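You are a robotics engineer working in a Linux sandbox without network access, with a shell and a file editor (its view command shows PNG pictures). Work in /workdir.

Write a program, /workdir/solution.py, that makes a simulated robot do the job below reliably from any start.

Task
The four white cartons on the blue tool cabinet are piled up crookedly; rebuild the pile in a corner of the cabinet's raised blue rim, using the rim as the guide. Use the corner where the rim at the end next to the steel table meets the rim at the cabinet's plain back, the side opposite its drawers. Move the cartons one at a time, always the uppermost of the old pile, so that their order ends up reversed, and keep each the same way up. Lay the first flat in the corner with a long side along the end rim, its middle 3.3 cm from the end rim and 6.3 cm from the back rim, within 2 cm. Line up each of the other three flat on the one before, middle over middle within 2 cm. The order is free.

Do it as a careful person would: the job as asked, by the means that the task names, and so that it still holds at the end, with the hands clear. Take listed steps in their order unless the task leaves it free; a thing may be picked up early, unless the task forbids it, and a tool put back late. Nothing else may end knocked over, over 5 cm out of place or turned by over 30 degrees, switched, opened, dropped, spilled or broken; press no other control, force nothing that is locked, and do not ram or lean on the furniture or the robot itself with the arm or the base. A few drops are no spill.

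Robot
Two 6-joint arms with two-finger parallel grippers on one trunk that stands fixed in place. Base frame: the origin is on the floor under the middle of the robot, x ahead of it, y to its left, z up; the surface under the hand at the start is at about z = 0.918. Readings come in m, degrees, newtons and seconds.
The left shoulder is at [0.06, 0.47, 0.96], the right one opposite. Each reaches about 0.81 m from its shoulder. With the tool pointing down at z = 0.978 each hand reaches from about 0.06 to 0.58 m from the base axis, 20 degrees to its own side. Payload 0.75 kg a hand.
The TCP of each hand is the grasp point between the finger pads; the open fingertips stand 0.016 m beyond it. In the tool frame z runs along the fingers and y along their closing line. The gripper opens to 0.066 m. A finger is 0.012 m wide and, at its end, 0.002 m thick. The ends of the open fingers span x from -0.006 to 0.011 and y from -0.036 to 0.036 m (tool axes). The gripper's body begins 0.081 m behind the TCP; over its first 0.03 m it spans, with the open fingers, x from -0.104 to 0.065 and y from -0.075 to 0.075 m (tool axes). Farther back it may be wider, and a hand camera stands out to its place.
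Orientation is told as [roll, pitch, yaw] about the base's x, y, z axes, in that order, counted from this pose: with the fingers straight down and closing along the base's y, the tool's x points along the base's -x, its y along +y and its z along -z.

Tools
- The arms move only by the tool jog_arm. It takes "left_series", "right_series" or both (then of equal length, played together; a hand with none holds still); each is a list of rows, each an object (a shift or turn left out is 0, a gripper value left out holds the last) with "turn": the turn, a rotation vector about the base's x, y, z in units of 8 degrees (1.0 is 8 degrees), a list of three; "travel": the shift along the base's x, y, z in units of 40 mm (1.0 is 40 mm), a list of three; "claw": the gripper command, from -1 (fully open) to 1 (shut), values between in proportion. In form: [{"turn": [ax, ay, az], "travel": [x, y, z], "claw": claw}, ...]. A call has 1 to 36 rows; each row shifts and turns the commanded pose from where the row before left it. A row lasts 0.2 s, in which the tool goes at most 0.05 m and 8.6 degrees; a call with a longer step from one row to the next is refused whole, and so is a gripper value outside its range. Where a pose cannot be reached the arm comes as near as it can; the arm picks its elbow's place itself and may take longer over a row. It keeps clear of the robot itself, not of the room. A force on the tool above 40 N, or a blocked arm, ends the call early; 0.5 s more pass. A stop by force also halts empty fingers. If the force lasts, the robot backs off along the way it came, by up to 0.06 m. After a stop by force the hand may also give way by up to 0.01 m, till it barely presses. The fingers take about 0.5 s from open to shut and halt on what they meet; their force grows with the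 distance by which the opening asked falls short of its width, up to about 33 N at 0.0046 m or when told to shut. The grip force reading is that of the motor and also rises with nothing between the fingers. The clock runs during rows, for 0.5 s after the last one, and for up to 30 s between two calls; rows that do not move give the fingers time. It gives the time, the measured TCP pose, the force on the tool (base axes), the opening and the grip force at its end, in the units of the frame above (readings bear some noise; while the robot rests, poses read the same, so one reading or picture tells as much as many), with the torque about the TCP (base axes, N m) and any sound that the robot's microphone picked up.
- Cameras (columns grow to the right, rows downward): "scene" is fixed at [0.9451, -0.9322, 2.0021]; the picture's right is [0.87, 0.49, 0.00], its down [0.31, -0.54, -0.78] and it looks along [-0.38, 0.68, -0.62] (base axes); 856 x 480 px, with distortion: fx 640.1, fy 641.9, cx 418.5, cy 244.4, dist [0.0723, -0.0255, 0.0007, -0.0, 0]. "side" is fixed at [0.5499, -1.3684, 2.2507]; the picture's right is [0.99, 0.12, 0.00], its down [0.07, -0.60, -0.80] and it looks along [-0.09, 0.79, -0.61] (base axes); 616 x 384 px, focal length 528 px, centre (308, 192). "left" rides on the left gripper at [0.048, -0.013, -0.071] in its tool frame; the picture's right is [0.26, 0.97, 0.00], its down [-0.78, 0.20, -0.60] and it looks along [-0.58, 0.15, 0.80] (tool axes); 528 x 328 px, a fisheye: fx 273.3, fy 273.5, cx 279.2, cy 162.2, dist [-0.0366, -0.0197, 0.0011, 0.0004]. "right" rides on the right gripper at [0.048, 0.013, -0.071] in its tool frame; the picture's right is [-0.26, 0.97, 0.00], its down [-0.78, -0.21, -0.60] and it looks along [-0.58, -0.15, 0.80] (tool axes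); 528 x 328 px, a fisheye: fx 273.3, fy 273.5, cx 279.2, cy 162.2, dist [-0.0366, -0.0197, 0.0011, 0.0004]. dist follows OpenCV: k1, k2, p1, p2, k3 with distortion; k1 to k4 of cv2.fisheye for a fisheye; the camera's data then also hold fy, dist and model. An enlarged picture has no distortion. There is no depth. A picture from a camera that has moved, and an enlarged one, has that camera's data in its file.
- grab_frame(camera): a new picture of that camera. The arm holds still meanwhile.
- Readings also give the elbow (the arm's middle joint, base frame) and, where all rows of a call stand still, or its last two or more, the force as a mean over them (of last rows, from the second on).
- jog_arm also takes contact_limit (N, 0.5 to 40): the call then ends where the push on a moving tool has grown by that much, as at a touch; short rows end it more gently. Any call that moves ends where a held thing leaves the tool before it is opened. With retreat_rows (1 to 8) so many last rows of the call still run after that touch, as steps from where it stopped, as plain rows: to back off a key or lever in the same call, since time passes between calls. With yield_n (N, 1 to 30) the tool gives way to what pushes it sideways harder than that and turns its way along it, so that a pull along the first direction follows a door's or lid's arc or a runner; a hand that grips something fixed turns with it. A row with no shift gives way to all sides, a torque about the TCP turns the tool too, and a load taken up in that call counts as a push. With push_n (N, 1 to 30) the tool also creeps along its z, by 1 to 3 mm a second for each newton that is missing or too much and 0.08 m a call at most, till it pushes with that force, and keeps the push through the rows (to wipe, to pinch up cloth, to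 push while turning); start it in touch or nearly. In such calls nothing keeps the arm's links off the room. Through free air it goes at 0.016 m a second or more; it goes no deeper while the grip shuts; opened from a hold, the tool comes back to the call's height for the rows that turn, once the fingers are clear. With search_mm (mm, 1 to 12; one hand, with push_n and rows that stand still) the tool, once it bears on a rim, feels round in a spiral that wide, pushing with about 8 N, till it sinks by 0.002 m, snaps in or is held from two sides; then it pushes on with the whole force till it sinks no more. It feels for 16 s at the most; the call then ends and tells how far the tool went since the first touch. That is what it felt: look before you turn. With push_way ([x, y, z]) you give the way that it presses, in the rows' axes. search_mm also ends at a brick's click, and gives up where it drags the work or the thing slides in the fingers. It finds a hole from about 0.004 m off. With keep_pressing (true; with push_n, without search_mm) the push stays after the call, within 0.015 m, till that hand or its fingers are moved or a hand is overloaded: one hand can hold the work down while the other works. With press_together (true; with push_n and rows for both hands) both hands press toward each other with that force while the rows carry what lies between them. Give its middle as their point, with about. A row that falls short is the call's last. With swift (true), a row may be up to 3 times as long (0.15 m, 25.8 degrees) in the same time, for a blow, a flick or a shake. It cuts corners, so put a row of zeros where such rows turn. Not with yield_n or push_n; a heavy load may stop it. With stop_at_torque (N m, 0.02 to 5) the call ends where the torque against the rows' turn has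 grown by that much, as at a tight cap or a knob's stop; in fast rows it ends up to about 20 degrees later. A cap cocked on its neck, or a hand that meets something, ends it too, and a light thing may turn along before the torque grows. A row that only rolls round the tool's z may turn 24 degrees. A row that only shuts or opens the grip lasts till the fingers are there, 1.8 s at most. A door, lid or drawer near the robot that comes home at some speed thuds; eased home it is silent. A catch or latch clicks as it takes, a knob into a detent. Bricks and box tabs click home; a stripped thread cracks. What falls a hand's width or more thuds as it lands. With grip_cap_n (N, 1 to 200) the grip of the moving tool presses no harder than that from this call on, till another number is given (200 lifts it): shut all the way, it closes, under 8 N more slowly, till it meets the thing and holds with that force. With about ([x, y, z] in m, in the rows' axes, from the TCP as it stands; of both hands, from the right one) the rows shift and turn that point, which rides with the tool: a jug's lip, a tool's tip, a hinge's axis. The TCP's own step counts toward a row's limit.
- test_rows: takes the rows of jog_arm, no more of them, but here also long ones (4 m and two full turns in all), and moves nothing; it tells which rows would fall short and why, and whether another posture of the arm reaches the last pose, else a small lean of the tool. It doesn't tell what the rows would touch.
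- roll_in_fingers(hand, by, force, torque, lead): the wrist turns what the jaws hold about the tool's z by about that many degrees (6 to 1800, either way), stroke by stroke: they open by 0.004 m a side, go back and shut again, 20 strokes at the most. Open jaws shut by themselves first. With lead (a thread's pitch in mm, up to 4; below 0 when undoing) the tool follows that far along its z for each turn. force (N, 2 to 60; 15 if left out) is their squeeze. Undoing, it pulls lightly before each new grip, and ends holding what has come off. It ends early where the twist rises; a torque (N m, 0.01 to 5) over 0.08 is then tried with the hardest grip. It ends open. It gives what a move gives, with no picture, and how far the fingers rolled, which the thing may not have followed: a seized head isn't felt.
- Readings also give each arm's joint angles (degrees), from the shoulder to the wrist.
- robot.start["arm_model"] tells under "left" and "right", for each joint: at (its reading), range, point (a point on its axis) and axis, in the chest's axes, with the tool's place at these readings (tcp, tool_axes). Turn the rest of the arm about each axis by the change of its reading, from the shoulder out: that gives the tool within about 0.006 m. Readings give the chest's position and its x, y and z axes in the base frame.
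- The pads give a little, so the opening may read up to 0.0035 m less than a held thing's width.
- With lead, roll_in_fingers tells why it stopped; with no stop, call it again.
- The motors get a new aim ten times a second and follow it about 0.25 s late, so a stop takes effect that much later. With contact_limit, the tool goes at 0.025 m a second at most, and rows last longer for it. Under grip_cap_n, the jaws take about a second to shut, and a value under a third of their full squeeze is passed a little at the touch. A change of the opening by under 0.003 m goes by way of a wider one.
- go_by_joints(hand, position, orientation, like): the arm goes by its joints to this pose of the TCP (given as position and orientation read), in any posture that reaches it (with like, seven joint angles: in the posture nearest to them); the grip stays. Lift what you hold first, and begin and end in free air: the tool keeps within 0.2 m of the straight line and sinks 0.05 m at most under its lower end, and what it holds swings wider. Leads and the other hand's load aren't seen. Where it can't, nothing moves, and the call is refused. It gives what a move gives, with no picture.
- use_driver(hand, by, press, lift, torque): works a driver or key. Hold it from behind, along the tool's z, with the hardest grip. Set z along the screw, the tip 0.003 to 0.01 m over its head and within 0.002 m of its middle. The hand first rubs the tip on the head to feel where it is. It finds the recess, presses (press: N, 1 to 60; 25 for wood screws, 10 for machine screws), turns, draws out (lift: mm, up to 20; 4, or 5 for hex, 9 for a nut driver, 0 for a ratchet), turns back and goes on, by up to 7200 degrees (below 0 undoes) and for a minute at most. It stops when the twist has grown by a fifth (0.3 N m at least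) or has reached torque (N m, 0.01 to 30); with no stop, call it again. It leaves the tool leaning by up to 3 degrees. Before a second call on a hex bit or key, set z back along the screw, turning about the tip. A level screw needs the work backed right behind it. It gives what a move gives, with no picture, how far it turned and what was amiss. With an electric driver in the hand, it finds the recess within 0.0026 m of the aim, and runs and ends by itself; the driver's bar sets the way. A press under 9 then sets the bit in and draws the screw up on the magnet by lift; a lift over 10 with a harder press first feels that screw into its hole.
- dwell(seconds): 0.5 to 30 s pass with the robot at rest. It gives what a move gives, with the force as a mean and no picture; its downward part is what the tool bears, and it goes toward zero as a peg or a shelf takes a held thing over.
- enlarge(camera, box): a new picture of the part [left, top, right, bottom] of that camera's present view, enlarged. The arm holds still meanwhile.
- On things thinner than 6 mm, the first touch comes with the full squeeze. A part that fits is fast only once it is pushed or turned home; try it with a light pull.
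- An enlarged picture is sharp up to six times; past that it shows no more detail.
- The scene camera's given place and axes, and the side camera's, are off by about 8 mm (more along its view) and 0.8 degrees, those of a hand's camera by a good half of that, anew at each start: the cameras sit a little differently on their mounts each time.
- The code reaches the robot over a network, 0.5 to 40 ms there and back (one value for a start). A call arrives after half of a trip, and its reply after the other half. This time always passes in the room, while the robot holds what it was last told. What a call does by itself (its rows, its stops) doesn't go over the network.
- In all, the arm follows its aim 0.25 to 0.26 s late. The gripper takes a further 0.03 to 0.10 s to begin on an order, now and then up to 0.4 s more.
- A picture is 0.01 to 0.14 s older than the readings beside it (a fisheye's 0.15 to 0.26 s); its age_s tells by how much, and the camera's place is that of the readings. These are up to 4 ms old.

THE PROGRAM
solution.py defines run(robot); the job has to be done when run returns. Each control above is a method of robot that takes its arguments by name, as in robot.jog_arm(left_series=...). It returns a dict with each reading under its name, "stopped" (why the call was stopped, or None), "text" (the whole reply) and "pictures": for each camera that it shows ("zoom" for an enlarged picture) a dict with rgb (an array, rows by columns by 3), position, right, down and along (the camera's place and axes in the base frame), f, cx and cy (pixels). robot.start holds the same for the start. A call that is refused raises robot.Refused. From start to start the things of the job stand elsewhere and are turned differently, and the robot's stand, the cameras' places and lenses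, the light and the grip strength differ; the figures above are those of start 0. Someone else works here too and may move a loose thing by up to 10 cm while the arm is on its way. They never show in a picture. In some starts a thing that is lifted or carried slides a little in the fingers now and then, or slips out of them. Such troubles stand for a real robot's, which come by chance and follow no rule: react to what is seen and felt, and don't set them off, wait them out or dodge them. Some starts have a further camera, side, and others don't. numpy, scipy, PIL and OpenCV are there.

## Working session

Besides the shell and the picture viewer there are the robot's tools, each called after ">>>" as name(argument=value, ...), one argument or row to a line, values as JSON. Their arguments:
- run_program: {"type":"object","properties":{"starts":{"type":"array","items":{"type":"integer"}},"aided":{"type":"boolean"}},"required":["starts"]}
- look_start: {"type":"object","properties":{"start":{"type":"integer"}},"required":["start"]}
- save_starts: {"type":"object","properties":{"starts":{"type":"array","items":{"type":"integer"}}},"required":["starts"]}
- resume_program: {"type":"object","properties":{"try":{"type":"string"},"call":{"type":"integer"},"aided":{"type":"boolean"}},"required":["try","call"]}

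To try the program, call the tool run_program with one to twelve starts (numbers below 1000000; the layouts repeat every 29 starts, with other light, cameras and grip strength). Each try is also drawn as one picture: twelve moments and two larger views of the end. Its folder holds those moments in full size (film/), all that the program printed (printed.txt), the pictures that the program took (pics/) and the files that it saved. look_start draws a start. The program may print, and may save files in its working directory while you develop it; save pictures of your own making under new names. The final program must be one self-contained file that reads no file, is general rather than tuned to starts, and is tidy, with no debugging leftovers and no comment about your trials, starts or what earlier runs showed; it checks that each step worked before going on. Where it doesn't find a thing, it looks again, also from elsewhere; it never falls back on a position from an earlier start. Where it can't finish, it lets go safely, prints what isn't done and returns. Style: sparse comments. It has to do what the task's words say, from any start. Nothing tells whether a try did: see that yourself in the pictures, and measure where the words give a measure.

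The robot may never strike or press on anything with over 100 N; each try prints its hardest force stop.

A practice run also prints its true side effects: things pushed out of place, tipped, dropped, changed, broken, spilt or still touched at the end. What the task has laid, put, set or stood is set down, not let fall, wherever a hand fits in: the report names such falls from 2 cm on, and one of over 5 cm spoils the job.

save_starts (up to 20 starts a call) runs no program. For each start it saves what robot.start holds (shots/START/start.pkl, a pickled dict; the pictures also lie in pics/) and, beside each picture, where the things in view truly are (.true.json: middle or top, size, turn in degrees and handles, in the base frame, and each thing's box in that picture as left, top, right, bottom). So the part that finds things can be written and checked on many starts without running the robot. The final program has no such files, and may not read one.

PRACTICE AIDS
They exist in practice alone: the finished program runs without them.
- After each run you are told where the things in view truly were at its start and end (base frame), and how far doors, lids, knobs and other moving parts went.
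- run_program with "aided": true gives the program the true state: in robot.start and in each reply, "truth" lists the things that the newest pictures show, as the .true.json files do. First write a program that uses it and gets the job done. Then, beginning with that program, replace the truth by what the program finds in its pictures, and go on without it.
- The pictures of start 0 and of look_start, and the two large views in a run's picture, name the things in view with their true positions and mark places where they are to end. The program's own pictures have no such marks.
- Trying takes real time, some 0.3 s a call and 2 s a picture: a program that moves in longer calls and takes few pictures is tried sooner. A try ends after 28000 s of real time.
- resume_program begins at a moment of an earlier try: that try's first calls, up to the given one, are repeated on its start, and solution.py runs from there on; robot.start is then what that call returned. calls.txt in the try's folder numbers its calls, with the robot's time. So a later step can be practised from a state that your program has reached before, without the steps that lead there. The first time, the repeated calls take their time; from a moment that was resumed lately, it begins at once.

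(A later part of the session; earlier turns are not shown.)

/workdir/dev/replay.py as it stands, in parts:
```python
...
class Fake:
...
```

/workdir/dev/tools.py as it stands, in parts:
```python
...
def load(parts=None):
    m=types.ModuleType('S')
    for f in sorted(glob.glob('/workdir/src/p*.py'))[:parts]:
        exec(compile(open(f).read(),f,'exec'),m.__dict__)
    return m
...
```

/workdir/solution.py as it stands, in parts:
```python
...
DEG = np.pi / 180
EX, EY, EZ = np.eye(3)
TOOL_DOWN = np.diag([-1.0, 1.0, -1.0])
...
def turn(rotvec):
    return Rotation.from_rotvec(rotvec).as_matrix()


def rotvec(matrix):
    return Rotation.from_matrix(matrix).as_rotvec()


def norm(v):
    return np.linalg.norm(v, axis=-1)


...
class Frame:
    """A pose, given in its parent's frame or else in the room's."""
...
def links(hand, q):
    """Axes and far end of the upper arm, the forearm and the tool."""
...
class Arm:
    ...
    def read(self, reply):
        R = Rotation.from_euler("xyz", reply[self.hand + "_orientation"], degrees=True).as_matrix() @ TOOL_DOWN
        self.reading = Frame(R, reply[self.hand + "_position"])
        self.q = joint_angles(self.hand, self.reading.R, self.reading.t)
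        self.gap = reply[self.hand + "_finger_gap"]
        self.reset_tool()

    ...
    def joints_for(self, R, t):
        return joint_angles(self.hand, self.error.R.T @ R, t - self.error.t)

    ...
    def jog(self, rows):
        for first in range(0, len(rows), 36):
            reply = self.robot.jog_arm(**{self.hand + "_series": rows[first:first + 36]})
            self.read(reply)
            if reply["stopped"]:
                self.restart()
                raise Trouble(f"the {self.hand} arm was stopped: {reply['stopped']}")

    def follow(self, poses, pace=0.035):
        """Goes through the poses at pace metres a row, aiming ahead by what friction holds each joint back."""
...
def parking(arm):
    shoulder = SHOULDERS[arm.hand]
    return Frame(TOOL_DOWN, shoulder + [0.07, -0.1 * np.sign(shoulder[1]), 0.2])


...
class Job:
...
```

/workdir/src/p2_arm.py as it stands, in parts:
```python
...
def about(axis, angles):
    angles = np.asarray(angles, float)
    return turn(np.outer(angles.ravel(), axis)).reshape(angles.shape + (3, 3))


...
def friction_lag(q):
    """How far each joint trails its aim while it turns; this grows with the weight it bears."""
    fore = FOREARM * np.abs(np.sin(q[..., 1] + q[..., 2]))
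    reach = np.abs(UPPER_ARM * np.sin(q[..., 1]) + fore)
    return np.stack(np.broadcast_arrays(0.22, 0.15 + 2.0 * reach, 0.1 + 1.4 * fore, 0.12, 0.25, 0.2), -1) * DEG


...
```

```bash
cd /workdir; grep END runs/008*/dbg.txt; echo; grep -v '^  \|^Trace\|^$' runs/008_start26/dbg.txt | cut -c1-200 | tail -22; echo; grep -v '^  \|^Trace\|^$' runs/008_start2/dbg.txt | cut -c1-420 | tail -12; grep -A3 PLAN runs/008_start5/dbg.txt | grep 'PLAN\|watch' | cut -c1-200
```

```text
runs/008_start10/dbg.txt:[196 231.2] END cpu 28 wall 291 Tue Dec 22 06:29:23 2026
runs/008_start2/dbg.txt:[ 25  40.5] END cpu 14 wall 64 Tue Dec 22 06:25:39 2026
runs/008_start26/dbg.txt:[ 21  35.3] END cpu 14 wall 55 Tue Dec 22 06:25:27 2026
runs/008_start5/dbg.txt:[110 118.1] END cpu 23 wall 177 Tue Dec 22 06:27:31 2026

[  6   6.7]    0.614 -0.003 0.951 161.9 vs truth 0.0 -0.8 0.6 yaw -0.4 tilt 0.3/0
[  6   6.7]    0.602 0.003 0.991 16.6 vs truth -0.7 1.0 0.9 yaw 0.3 tilt 0.6/0
[  6   6.7]    0.613 -0.002 1.030 175.7 vs truth -0.6 0.3 -0.1 yaw 0.5 tilt 0.5/0
[  8   6.7] confirm 0.4s 99/101 92/70 87/147 99/131 87/194 | 100/175 99/53 89/105 96/88 95/163  vs truth -0.6 0.2 -0.0 yaw 0.5 tilt 0.5/0
[  8   6.7] PLAN 0.8s left grip 60 20 5 from 0.613 -0.002 1.030 -4 to 0.375 -0.063 0.910 0 RELAY
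[  9  21.8]    follow left to 397 185 1179 miss 1.2 4.4 -6.0 rot 0.3 1.6 -0.5 sense +1 +1 -1 -1 -1 +1 bend 79 n 1
[ 11  22.8] calibrate left 1.00/129 -0.4 2.0 0.9 -0.2 0.2 0.0
[ 11  22.8] place_tool 0.2s 99/72 89/43 85/35 80/57 87/73  err 0.0 0.0 1.9 r 2.6 -1.8 -0.9  vs truth -0.6 0.2 -0.0 yaw 0.5 tilt 0.5/0
[ 11  22.8] PLAN 0.7s left grip 60 30 5 from 0.617 -0.006 1.030 -4 to 0.380 -0.068 0.910 0 RELAY
[ 12  27.1]    follow left to 541 2 1101 miss 0.4 -3.7 -13.1 rot 0.9 -0.2 -0.3 sense -1 +1 -1 +1 +1 -1 bend 28 n 1
[ 14  28.1] watch 0.1s 100/34 0/0 0/0 0/0 98/91  err 4.2 -0.0 2.9 r 3.2 -0.7 -0.7  vs truth 0.6 0.2 0.0 yaw 0.5 tilt 0.5/0
[ 15  29.6]    follow left to 560 -1 1073 miss -0.0 1.2 -2.9 rot 0.4 0.1 0.3 sense +1 +1 +1 +1 -1 -1 bend 30 n 1
[ 17  30.6] watch 0.1s 100/36 0/0 0/0 100/3 95/108  err 4.3 -0.6 2.6 r 3.2 -0.8 -0.6  vs truth 1.0 -0.3 0.1 yaw 0.7 tilt 0.6/0
[ 18  31.7]    follow left to 559 -2 1069 miss -1.0 -2.2 -4.8 rot 0.4 0.3 -0.2 sense -1 +1 +1 +1 -1 -1 bend 31 n 1
[ 19  32.7]    follow left to 560 -2 1064 miss 1.6 0.4 -3.2 rot 0.0 -0.1 -0.2 sense +1 +1 +1 +1 -1 -1 bend 31 n 1
[ 19  32.7]    centred 0.5 mm in 2
[ 20  33.8]    follow left to 565 -2 1056 miss -0.9 1.1 0.8 rot 0.0 0.0 0.0 sense +1 +1 +1 +1 -1 -1 bend 32 n 1
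[ 20  33.8]    centred 1.5 mm in 0
[ 21  35.3]    follow left to 571 -1 1044 miss -0.3 -0.3 15.4 rot -1.4 -1.0 0.1 sense +1 +1 -1 +1 -1 -1 bend 31 n 1
[ 21  35.3] Traceback (most recent call last):
<run_path>.Trouble: the fingers did not get round the carton
[ 21  35.3] END cpu 14 wall 55 Tue Dec 22 06:25:27 2026

[ 19  31.5]    follow left to 479 87 1054 miss -1.6 -1.2 -1.8 rot 0.1 0.3 -0.2 sense -1 +1 +1 +1 -1 -1 bend 72 n 1
[ 19  31.5]    centred 1.3 mm in 1
[ 20  32.9]    follow left to 481 86 1045 miss 1.0 0.6 3.5 rot -0.2 -0.5 0.1 sense +1 +1 +1 +1 -1 -1 bend 72 n 1
[ 20  32.9]    centred 0.6 mm in 0
[ 21  34.4] claw 1.0 gap 0.0593
[ 22  36.1]    follow left to 482 86 1078 miss 2.7 -0.1 -4.3 rot 0.2 0.3 0.5 sense +1 -1 -1 -1 +1 +1 bend 67 n 1
[ 24  37.1] watch_load 0.2s 100/26 0/0 0/0 50/2 99/82  err 0.6 -5.2 -0.5 r -0.5 0.0 1.2  vs truth 0.8 0.4 -1.3 yaw -0.3 tilt 0.1/0
[ 25  40.5] !! jog_arm stopped in row 14 (left hand): the held thing left the tool; the commanded pose is now the measured one | time_s: 40.5 / left_position: [0.4208, -0.0466, 1.0326] / left_orientation: [-1.2, -49.6, -5.9] / left_contact_force: [-1.1, 3.9, -7.8] / left_ft_torque: [-0.18, -0.21, -0.16] / left_finger_gap: 0.0 / left_grip_force: 16.5 / left_joint angles: [67.1, 40.4, 0.0, 47.4, -44.8, 69.0, 68.5] / le
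[ 25  40.5]    follow left to 432 -66 959 miss -10.9 14.3 72.8 rot 1.5 0.2 -0.8 sense +0 +0 +0 +0 +0 +0 bend 36 n 3
[ 25  40.5] Traceback (most recent call last):
<run_path>.Trouble: the left arm was stopped: stopped in row 14 (left hand): the held thing left the tool; the commanded pose is now the measured one
[ 25  40.5] END cpu 14 wall 64 Tue Dec 22 06:25:39 2026
[  8   5.5] PLAN 0.0s right grip 45 10 0 from 0.500 -0.046 1.029 -4 to 0.349 -0.073 0.910 0 direct
[ 11  20.1] PLAN 0.0s right grip 45 0 0 from 0.494 -0.036 1.029 -4 to 0.343 -0.062 0.910 0 direct
[ 14  24.2] watch 0.2s 100/36 0/0 0/0 87/14 94/77  err 1.1 -1.2 -5.4 r 2.3 2.9 -1.3  vs truth -2.0 2.9 -0.9 yaw 0.5 tilt 0.6/0
[ 47  55.9] PLAN 0.1s right grip 35 0 0 from 0.485 -0.032 0.990 17 to 0.342 -0.063 0.949 0 direct
[ 50  60.9] watch 0.1s 93/51 0/0 72/22 94/74 0/0  err 0.3 0.2 -3.0 r 1.2 3.1 -2.4  vs truth -1.9 1.6 -0.4 yaw -0.4 tilt 0.3/0
[ 78  86.2] PLAN 0.0s right grip 40 10 0 from 0.496 -0.036 0.950 -18 to 0.343 -0.065 0.989 -0 direct
[ 81  90.8] watch 0.2s 100/39 80/13 96/84 0/0 99/25  err 0.6 -0.1 -4.8 r 1.1 2.6 -2.8  vs truth -2.1 2.0 -0.5 yaw -0.5 tilt 0.5/0
```

View /workdir/runs/008_start2/film.png

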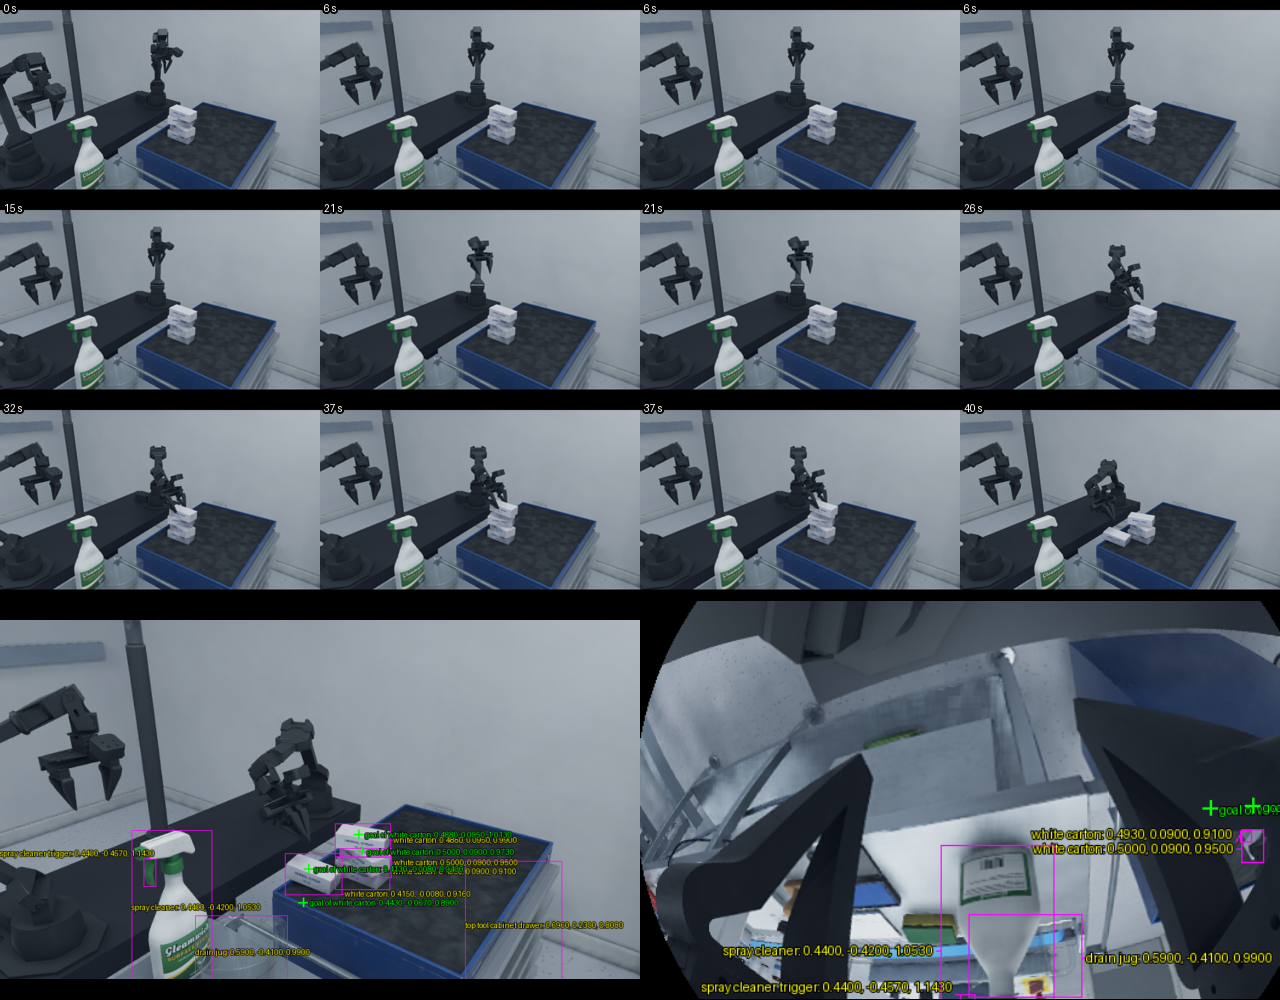

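```bash
cd /workdir; cat src/p*.py > solution.py; cat >> solution.py <<'E'

def run(robot):
    import pickle
    J=Job(robot); out=[]
    for a in J.arms: a.follow([parking(a)])
    def cmd(a,q,tag,still=0):
        R,t=links(a.hand,q)[2]; aim=Frame(R,t)
        sh,sw=(aim.t-a.aim.t)/.04,rotvec(aim.R@a.aim.R.T)/(8*DEG); n=1+int(max(norm(sh)/1.1,norm(sw)))
        a.jog([{'travel':(sh/n).tolist(),'turn':(sw/n).tolist()}]*n+[{}]*still); a.aim=aim
        out.append((a.hand,tag,q,a.q.copy()))
    for a,poses in ((J.arms[0],(([.55,.1,1.13],50),([.40,.25,1.13],20))),(J.arms[1],(([.42,-.05,1.13],45),))):
        for p,pitch in poses:
            g=Frame(turn(-EY*pitch*DEG)@TOOL_DOWN,p); a.follow([g])
            q0=a.joints_for(g.R,g.t); A=np.array([.8,2.8,2.4,1.2,1.2,1.2])*DEG
            for k in list(np.linspace(0,-1,3))+list(np.linspace(-1,1,9))[1:]+list(np.linspace(1,-1,9))[1:]+list(np.linspace(-1,0,5))[1:]:
                cmd(a,q0+A*k,'sweep')
            for w in (.5,.5,1,2,4):
                a.read(robot.dwell(seconds=w)); out.append((a.hand,'dwell%s'%w,q0,a.q.copy()))
            cmd(a,q0+A,'big')
            for w in (.5,.5,1,2):
                a.read(robot.dwell(seconds=w)); out.append((a.hand,'dwell%s'%w,q0+A,a.q.copy()))
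            a.bias=Frame(); a.sense=np.ones(6)
        a.follow([parking(a)])
    pickle.dump(out,open('sweep.pkl','wb'))
E
```

```text
(no output)
```

>>> run_program(
  starts=[26,2,10],
  aided=true,
)

```text
start 26: the program ran to its end; ended at 129 s after 106 calls; force stops 0; side effects: none; picture: runs/009_start26/film.png
truly, at the start (base frame, m): white carton middle [0.613, -0.01, 1.03], turned -95.0 degrees; tool cabinet top top [0.5, 0.13, 0.89], turned 90.0 degrees; white carton middle [0.603, -0.005, 0.99], turned -74.0 degrees; white carton middle [0.614, -0.01, 0.95], turned -108.0 degrees; white carton middle [0.608, -0.01, 0.91], turned -90.0 degrees
truly, at the end (base frame, m): white carton middle [0.613, -0.01, 1.03], turned -95.0 degrees; tool cabinet top top [0.5, 0.13, 0.89], turned 90.0 degrees; white carton middle [0.603, -0.005, 0.99], turned -74.0 degrees; white carton middle [0.614, -0.01, 0.95], turned -108.0 degrees; white carton middle [0.608, -0.01, 0.91], turned -90.0 degrees; spray cleaner trigger middle [0.34, -0.557, 1.143], turned to -0.0 degrees (shut 0.0, open 20.0); spray cleaner middle [0.34, -0.52, 1.053], turned 90.0 degrees; drain jug middle [0.49, -0.51, 0.99], turned 90.0 degrees
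truly, parts that move: spray cleaner trigger turns from 0 (shut) to 20 (open) degrees: -0 at the start, -0 to -0 on the way, -0 at the end; top tool cabinet drawer slides from 0 (shut) to 375 (open) mm: 0 at the start, 0 to 0 on the way, 0 at the end; second tool cabinet drawer slides from 0 (shut) to 375 (open) mm: 0 at the start, 0 to 0 on the way, 0 at the end

start 2: the program ran to its end; ended at 126 s after 106 calls; force stops 0; side effects: none; picture: runs/009_start2/film.png
truly, at the start (base frame, m): white carton middle [0.498, 0.09, 1.03], turned -95.0 degrees; tool cabinet top top [0.6, 0.23, 0.89], turned 90.0 degrees; white carton middle [0.488, 0.095, 0.99], turned -74.0 degrees; white carton middle [0.499, 0.09, 0.95], turned -108.0 degrees; white carton middle [0.493, 0.09, 0.91], turned -90.0 degrees; spray cleaner trigger middle [0.44, -0.457, 1.143], turned to -0.0 degrees (shut 0.0, open 20.0); spray cleaner middle [0.44, -0.42, 1.053], turned 90.0 degrees; ink pad middle [0.435, -0.65, 0.926], turned 90.0 degrees; drain jug middle [0.59, -0.41, 0.99], turned 90.0 degrees; sponge middle [0.595, -0.575, 0.934]; rubber stamp middle [0.44, -0.78, 0.957], turned 90.0 degrees
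truly, at the end (base frame, m): white carton middle [0.476, 0.1, 1.03], turned -87.0 degrees; tool cabinet top top [0.6, 0.23, 0.89], turned 90.0 degrees; white carton middle [0.488, 0.095, 0.99], turned -74.0 degrees; white carton middle [0.499, 0.09, 0.95], turned -108.0 degrees; white carton middle [0.493, 0.09, 0.91], turned -90.0 degrees; spray cleaner trigger middle [0.44, -0.457, 1.143], turned to -0.0 degrees (shut 0.0, open 20.0); spray cleaner middle [0.44, -0.42, 1.053], turned 90.0 degrees
truly, parts that move: spray cleaner trigger turns from 0 (shut) to 20 (open) degrees: -0 at the start, -0 to -0 on the way, -0 at the end; top tool cabinet drawer slides from 0 (shut) to 375 (open) mm: 0 at the start, 0 to 0 on the way, 0 at the end; second tool cabinet drawer slides from 0 (shut) to 375 (open) mm: 0 at the start, 0 to 0 on the way, 0 at the end

start 10: the program ran to its end; ended at 126 s after 106 calls; force stops 0; side effects: none; picture: runs/009_start10/film.png
truly, at the start (base frame, m): white carton middle [0.495, -0.001, 1.03], turned -95.0 degrees; tool cabinet top top [0.5, 0.18, 0.89], turned 90.0 degrees; white carton middle [0.485, 0.004, 0.99], turned -74.0 degrees; white carton middle [0.496, -0.001, 0.95], turned -108.0 degrees; white carton middle [0.49, -0.001, 0.91], turned -90.0 degrees; spray cleaner trigger middle [0.34, -0.507, 1.143], turned to -0.0 degrees (shut 0.0, open 20.0); spray cleaner middle [0.34, -0.47, 1.053], turned 90.0 degrees; drain jug middle [0.49, -0.46, 0.99], turned 90.0 degrees
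truly, at the end (base frame, m): white carton middle [0.495, -0.001, 1.03], turned -95.0 degrees; tool cabinet top top [0.5, 0.18, 0.89], turned 90.0 degrees; white carton middle [0.485, 0.004, 0.99], turned -74.0 degrees; white carton middle [0.496, -0.001, 0.95], turned -108.0 degrees; white carton middle [0.49, -0.001, 0.91], turned -90.0 degrees; spray cleaner trigger middle [0.34, -0.507, 1.143], turned to -0.0 degrees (shut 0.0, open 20.0); spray cleaner middle [0.34, -0.47, 1.053], turned 90.0 degrees; drain jug middle [0.49, -0.46, 0.99], turned 90.0 degrees
truly, parts that move: spray cleaner trigger turns from 0 (shut) to 20 (open) degrees: -0 at the start, -0 to -0 on the way, -0 at the end; top tool cabinet drawer slides from 0 (shut) to 375 (open) mm: 0 at the start, 0 to 0 on the way, 0 at the end; second tool cabinet drawer slides from 0 (shut) to 375 (open) mm: 0 at the start, 0 to 0 on the way, 0 at the end; third tool cabinet drawer slides from 0 (shut) to 375 (open) mm: 0 at the start, 0 to 0 on the way, 0 at the end
```

```bash
cd /workdir; cat > /tmp/a.py <<'E'
from dev.tools import *
S=load()
for f in sorted(glob.glob('runs/009*/sweep.pkl')):
    o=pickle.load(open(f,'rb')); n=len(o)//3
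    for b in range(3):
        B=o[b*n:(b+1)*n]; qc=np.array([x[2] for x in B])/S.DEG; q=np.array([x[3] for x in B])/S.DEG; u=qc-q
        up,dn=u[9:11].mean(0),u[17:19].mean(0)
        print(f[5:16],B[0][0][0],'q',fmt(q[0],'%4.0f'),'half',fmt((up-dn)/2,'%5.2f'),'mid',fmt((up+dn)/2,'%5.2f'),'model',fmt(S.friction_lag(q[0]*S.DEG)[1:3]/S.DEG,'%.2f'))
        if b==0 and '26' in f:
            for x,a,c,d in zip(B,qc,q,u): print('   %-9s'%x[1],'q',fmt(c-q[0],'%6.2f'),' u',fmt(d,'%5.2f'))
E
./py /tmp/a.py
```

```text
009_start10 l q  -48   44   33   37   70  -50 half  0.15  1.53 -0.12 -0.01  0.41  0.33 mid  0.20 -1.30 -0.64 -0.38  0.24  0.32 model 1.16 0.51
009_start10 l q  -39   11   69   13   85  -38 half  0.09  1.08  0.39  0.11  0.27 -0.00 mid  0.29 -0.54 -0.50 -0.33  0.08  0.29 model 0.86 0.51
009_start10 r q   63   36   43  -39   80   61 half  0.10  1.37 -0.11  0.18  0.55 -0.22 mid -0.06 -0.01 -1.85  0.06  0.98 -0.10 model 1.10 0.51
009_start2/ l q  -48   43   36   37   69  -50 half  0.27  1.22  0.33  0.19 -0.01  0.18 mid -0.05  0.08 -2.22  0.26  1.27  0.02 model 1.16 0.51
009_start2/ l q  -39   10   69   12   85  -38 half  0.07  1.05  0.35  0.21  0.31 -0.01 mid -0.29  0.25 -0.79  0.54  0.46 -0.45 model 0.85 0.51
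009_start2/ r q   63   37   42  -40   80   62 half  0.17  1.26  0.22  0.13  0.28  0.22 mid -0.33 -1.07 -0.61  0.45 -0.01 -0.33 model 1.11 0.51
009_start26 l q  -47   43   35   37   69  -49 half  0.18  1.20  0.47  0.09  0.04  0.14 mid -0.17  0.53 -3.04  0.44  1.53  0.04 model 1.16 0.51
   sweep     q   0.00   0.00   0.00   0.00   0.00   0.00  u -0.35  0.05 -2.68  0.35  1.30  0.00
   sweep     q  -0.20  -0.25  -1.08  -0.89  -0.32  -0.06  u -0.56 -1.10 -2.80  0.64  1.03 -0.54
   sweep     q  -0.75  -1.69  -2.67  -1.21  -0.84  -0.95  u -0.40 -1.06 -2.41  0.35  0.94 -0.24
   sweep     q  -0.75  -1.55  -2.70  -1.31  -0.71  -0.74  u -0.20 -0.50 -1.77  0.76  1.11 -0.16
   sweep     q  -0.59  -1.64  -2.41  -1.00  -0.17  -0.25  u -0.17  0.29 -1.47  0.75  0.87 -0.34
   sweep     q  -0.35  -1.63  -2.15  -0.96   0.00   0.48  u -0.21  0.98 -1.13  1.00  1.00 -0.78
   sweep     q  -0.24  -1.70  -0.55  -0.43  -0.08   0.52  u -0.12  1.75 -2.13  0.78  1.38 -0.52
   sweep     q  -0.01  -1.14   0.21  -0.10   0.11   0.47  u -0.14  1.90 -2.29  0.75  1.49 -0.17
   sweep     q   0.16  -0.48   1.16   0.34   0.21   0.41  u -0.11  1.94 -2.64  0.61  1.69  0.19
   sweep     q   0.31   0.24   1.86   0.78   0.16   0.41  u -0.07  1.92 -2.74  0.47  2.04  0.49
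   sweep     q   0.36   1.31   2.12   0.97   1.41   1.33  u  0.08  1.54 -2.40  0.58  1.09 -0.13
   sweep     q   0.36   1.46   2.01   0.96   1.30   0.88  u -0.11  0.69 -2.89  0.29  0.90  0.02
   sweep     q   0.24   1.30   1.91   0.73   0.65   0.61  u -0.19  0.15 -3.39  0.22  1.25 -0.01
   sweep     q   0.16   1.30   0.63   0.03   0.47   0.65  u -0.31 -0.54 -2.71  0.62  1.13 -0.35
   sweep     q   0.07   0.84   0.25  -0.20   0.11   0.41  u -0.42 -0.79 -2.93  0.54  1.19 -0.41
   sweep     q  -0.23  -0.01   0.10  -0.41  -0.23  -0.18  u -0.33 -0.64 -3.38  0.46  1.23 -0.12
   sweep     q  -0.39  -1.14  -0.28  -0.73  -1.17  -0.82  u -0.36 -0.20 -3.60  0.47  1.87  0.22
   sweep     q  -0.59  -1.47  -0.74  -0.81  -1.24  -0.85  u -0.36 -0.58 -3.74  0.26  1.64 -0.05
   sweep     q  -0.81  -1.99  -1.78  -1.30  -1.23  -1.05  u -0.34 -0.76 -3.30  0.45  1.33 -0.15
   sweep     q  -0.83  -2.03  -1.75  -1.18  -1.20  -0.89  u -0.12 -0.01 -2.73  0.63  1.60 -0.01
   sweep     q  -0.76  -2.04  -1.46  -0.84  -1.08  -0.88  u  0.01  0.69 -2.41  0.59  1.78  0.28
   sweep     q  -0.48  -2.06  -1.07  -0.48  -0.67  -0.43  u -0.07  1.42 -2.21  0.53  1.67  0.13
   sweep     q  -0.33  -1.53  -0.75  -0.26  -0.03   0.03  u -0.02  1.58 -1.93  0.61  1.34 -0.03
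   dwell0.5  q  -0.31  -1.51  -0.70  -0.25   0.06   0.07  u -0.04  1.56 -1.98  0.60  1.24 -0.06
   dwell0.5  q  -0.32  -1.47  -0.67  -0.16   0.09  -0.01  u -0.03  1.52 -2.01  0.50  1.22  0.02
   dwell1    q  -0.28  -1.43  -0.67  -0.24   0.11   0.09  u -0.07  1.48 -2.01  0.59  1.19 -0.08
   dwell2    q  -0.28  -1.44  -0.48  -0.18  -0.01   0.02  u -0.07  1.49 -2.20  0.53  1.31 -0.02
   dwell4    q  -0.29  -1.33  -0.45  -0.07   0.12  -0.03  u -0.06  1.39 -2.23  0.42  1.18  0.03
   big       q   0.42   1.44   1.64   1.00   1.12   1.22  u  0.03  1.41 -1.91  0.54  1.38 -0.01
   dwell0.5  q   0.41   1.60   1.51   1.02   1.21   1.41  u  0.04  1.26 -1.79  0.53  1.29 -0.20
   dwell0.5  q   0.42   1.56   1.63   1.03   1.14   1.36  u  0.03  1.29 -1.91  0.51  1.36 -0.15
   dwell1    q   0.44   1.60   1.56   0.94   1.22   1.44  u  0.00  1.26 -1.84  0.61  1.28 -0.24
   dwell2    q   0.44   1.67   1.54   1.02   1.26   1.38  u  0.01  1.19 -1.82  0.53  1.25 -0.18
009_start26 l q  -38   10   70   12   85  -38 half  0.06  0.91  0.44  0.16  0.39  0.00 mid -0.55  0.02 -0.10  0.73 -0.02 -0.92 model 0.85 0.51
009_start26 r q   62   35   44  -39   79   61 half  0.03  1.37 -0.02  0.24  0.42 -0.14 mid  0.10  0.03 -1.57 -0.26  0.99  0.15 model 1.09 0.51
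```

```bash
cd /workdir; cat > /tmp/a.py <<'E'
from dev.replay import *
F=Fake('008_start26')
prev=None
for i in range(12,22):
    n,k,r=F.log[i]
    if 'left_position' not in r: continue
    rows=k.get('left_series',[])
    p=np.array(r['left_position'])*1000
    print(i,n,'t',r['time_s'],'cmd',fmt(np.sum([x.get('travel',[0,0,0]) for x in rows] or [[0,0,0]],0)*40),'rot',fmt(np.sum([x.get('turn',[0,0,0]) for x in rows] or [[0,0,0]],0)*8),len(rows),'moved',fmt(p-(prev if prev is not None else p)),'ori',r['left_orientation'],r['left_joint angles'],r['left_contact_force']); prev=p
E
./py /tmp/a.py
```

```text
12 jog_arm t 27.1 cmd  139.5 -189.2  -82.8 rot   -9.8  -12.1   34.0 13 moved    0.0    0.0    0.0 ori [-7.4, -58.5, -1.6] [54.6, 42.1, 0.0, 38.8, -44.4, 58.5, 58.4] [-16.2, 26.6, -9.6]
13 dwell t 28.1 cmd    0.0    0.0    0.0 rot    0.0    0.0    0.0 0 moved    0.1   -0.1    0.4 ori [-7.5, -58.5, -1.5] [54.6, 42.2, 0.0, 38.7, -44.4, 58.6, 58.4] [-16.2, 23.3, -7.1]
15 jog_arm t 29.6 cmd   17.1    4.4  -23.1 rot   -1.0   -0.5    0.2 4 moved   14.0    2.1  -19.3 ori [-9.7, -59.3, 0.8] [53.3, 42.9, 0.0, 41.6, -46.3, 54.4, 62.1] [2.6, -6.0, 7.4]
16 dwell t 30.6 cmd    0.0    0.0    0.0 rot    0.0    0.0    0.0 0 moved    0.1    0.2   -0.6 ori [-9.6, -59.3, 0.7] [53.3, 42.9, 0.0, 41.7, -46.3, 54.4, 62.1] [2.1, -4.5, 6.8]
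18 jog_arm t 31.7 cmd   -4.9   -5.0   -0.6 rot    0.1   -0.0   -0.6 2 moved   -2.3   -3.6   -4.8 ori [-8.9, -59.0, -0.3] [53.7, 43.3, 0.0, 41.7, -46.3, 54.3, 62.0] [-16.1, 24.2, -7.6]
19 jog_arm t 32.7 cmd    5.6    5.9    0.0 rot   -0.0    0.0    0.7 2 moved    3.6    2.5   -3.2 ori [-8.8, -59.1, -0.3] [53.2, 43.3, 0.0, 42.3, -46.5, 53.6, 62.3] [7.9, -12.8, 6.5]
20 jog_arm t 33.8 cmd    2.8   -0.0   -5.2 rot   -0.0    0.0   -0.0 3 moved    2.0    0.9   -4.3 ori [-8.8, -59.1, -0.3] [53.0, 43.4, 0.0, 43.1, -46.8, 52.9, 62.8] [6.3, -11.3, 6.9]
21 jog_arm t 35.3 cmd    8.3   -1.5   -5.3 rot   -0.8   -0.6   -0.0 5 moved    7.1   -0.7    2.7 ori [-11.6, -60.1, 2.3] [52.5, 44.2, 0.0, 41.8, -47.2, 51.9, 63.7] [1.7, -5.3, 6.8]
```

```bash
cd /workdir; cat > dev/t_err.py <<'E'
from dev.tools import *
S=load()
res={}
for f in sorted(sum([glob.glob(f'runs/{p}*/rec.pkl') for p in sys.argv[1:]],[])):
    E=pickle.load(open(f,'rb'))['err']
    for h in ('left','right'):
        e=[x for x in E if x[1]==h and x[0]!='place_tool']
        if len(e)<8: continue
        q=np.array([x[2] for x in e]); r=np.array([S.rotvec(x[4]) for x in e])/S.DEG; t=np.array([x[5] for x in e])*1000
        L=S.links(h,q); fr={'base':np.tile(np.eye(3),(len(q),1,1)),'j1':S.about(S.EZ,q[:,0]),'fore':L[1][0],'j5':L[1][0]@S.about(S.EZ,q[:,3]),'j6':L[2][0]@S.about(S.EZ,-q[:,5]),'tool':L[2][0]}
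        for k,F in fr.items():
            a=np.einsum('nji,nj->ni',F,r); b=np.einsum('nji,nj->ni',F,t)
            res.setdefault(k,[]).append((np.sqrt(a.var(0).sum()),np.sqrt(b.var(0).sum())))
for k,v in res.items(): print(k,'rot',fmt(np.array(v)[:12,0],'%.2f'),'| %.2f'%np.mean(v,0)[0],' pos',fmt(np.array(v)[:12,1],'%.1f'),'| %.2f'%np.mean(v,0)[1])
E
./py dev/t_err.py 008; grep -v follow runs/008_start10/dbg.txt | grep 'PLAN\|watch_load\|claw 1' | cut -c1-15,60-220 | awk '{print}' | sed -n 1,14p | cut -c1-170
```

```text
base rot 0.65 0.68 1.10 | 0.81  pos 2.1 2.3 2.0 | 2.13
j1 rot 0.82 0.62 1.11 | 0.85  pos 2.3 2.3 2.1 | 2.22
fore rot 0.72 0.80 0.89 | 0.80  pos 2.0 2.2 1.8 | 1.99
j5 rot 0.68 0.74 0.86 | 0.76  pos 2.3 2.2 1.7 | 2.08
j6 rot 0.37 0.75 0.85 | 0.66  pos 1.9 2.1 1.8 | 1.93
tool rot 0.38 0.85 1.23 | 0.82  pos 1.8 2.3 2.0 | 2.00
[  8   5.9] PLA029 -5 to 0.340 -0.113 0.910 0 direct
[ 11  21.7] PLA.029 -5 to 0.348 -0.119 0.910 0 direct
[ 23  37.4] cla
[ 26  40.1] wat 3.9 0.8 -1.2 r -1.8 0.9 1.2  vs truth -0.0 1.7 1.0 yaw 0.9 tilt 1.7/1
[ 31  45.0] wat 99/111 98/99 89/93 55/133 74/176 | 83/93 99/73 87/78 78/67 74/122  err 3.8 -0.1 -2.3 r -2.0 0.1 1.6  vs truth -1.2 -0.2 0.3 yaw -0.1 tilt 1.8/1
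[ 37  49.3] wat 98/109 97/102 88/94 69/104 76/159 | 84/93 97/85 91/83 80/53 70/114  err 3.5 1.9 -3.8 r -2.0 -0.2 1.3  vs truth -1.4 0.8 -0.8 yaw -0.4 tilt 0.4/1
[ 48  59.7] PLA990 16 to 0.346 -0.122 0.950 -1 direct
[ 52  69.1] PLA990 16 to 0.346 -0.122 0.950 -1 direct
[ 66  85.4] cla
[ 69  88.1] wat.0 1.7 0.0 r 2.4 1.2 -1.4  vs truth -2.0 2.2 -0.8 yaw -0.7 tilt 0.8/0
[ 74  92.5] wat09 89/81 73/148 99/118 80/167 | 89/81 90/82 97/131 92/71 76/111  err -0.0 -1.0 -1.3 r 2.1 2.4 -1.2  vs truth -0.7 -1.0 1.0 yaw 0.1 tilt 1.0/1
[ 78  96.6] wat.0 -1.0 -1.5 r 2.8 2.6 -1.6  vs truth -1.6 -0.2 0.6 yaw -0.6 tilt 1.2/1
[ 87 103.3] PLA49 -20 to 0.381 0.104 0.910 30 RELAY
[109 132.3] cla
```

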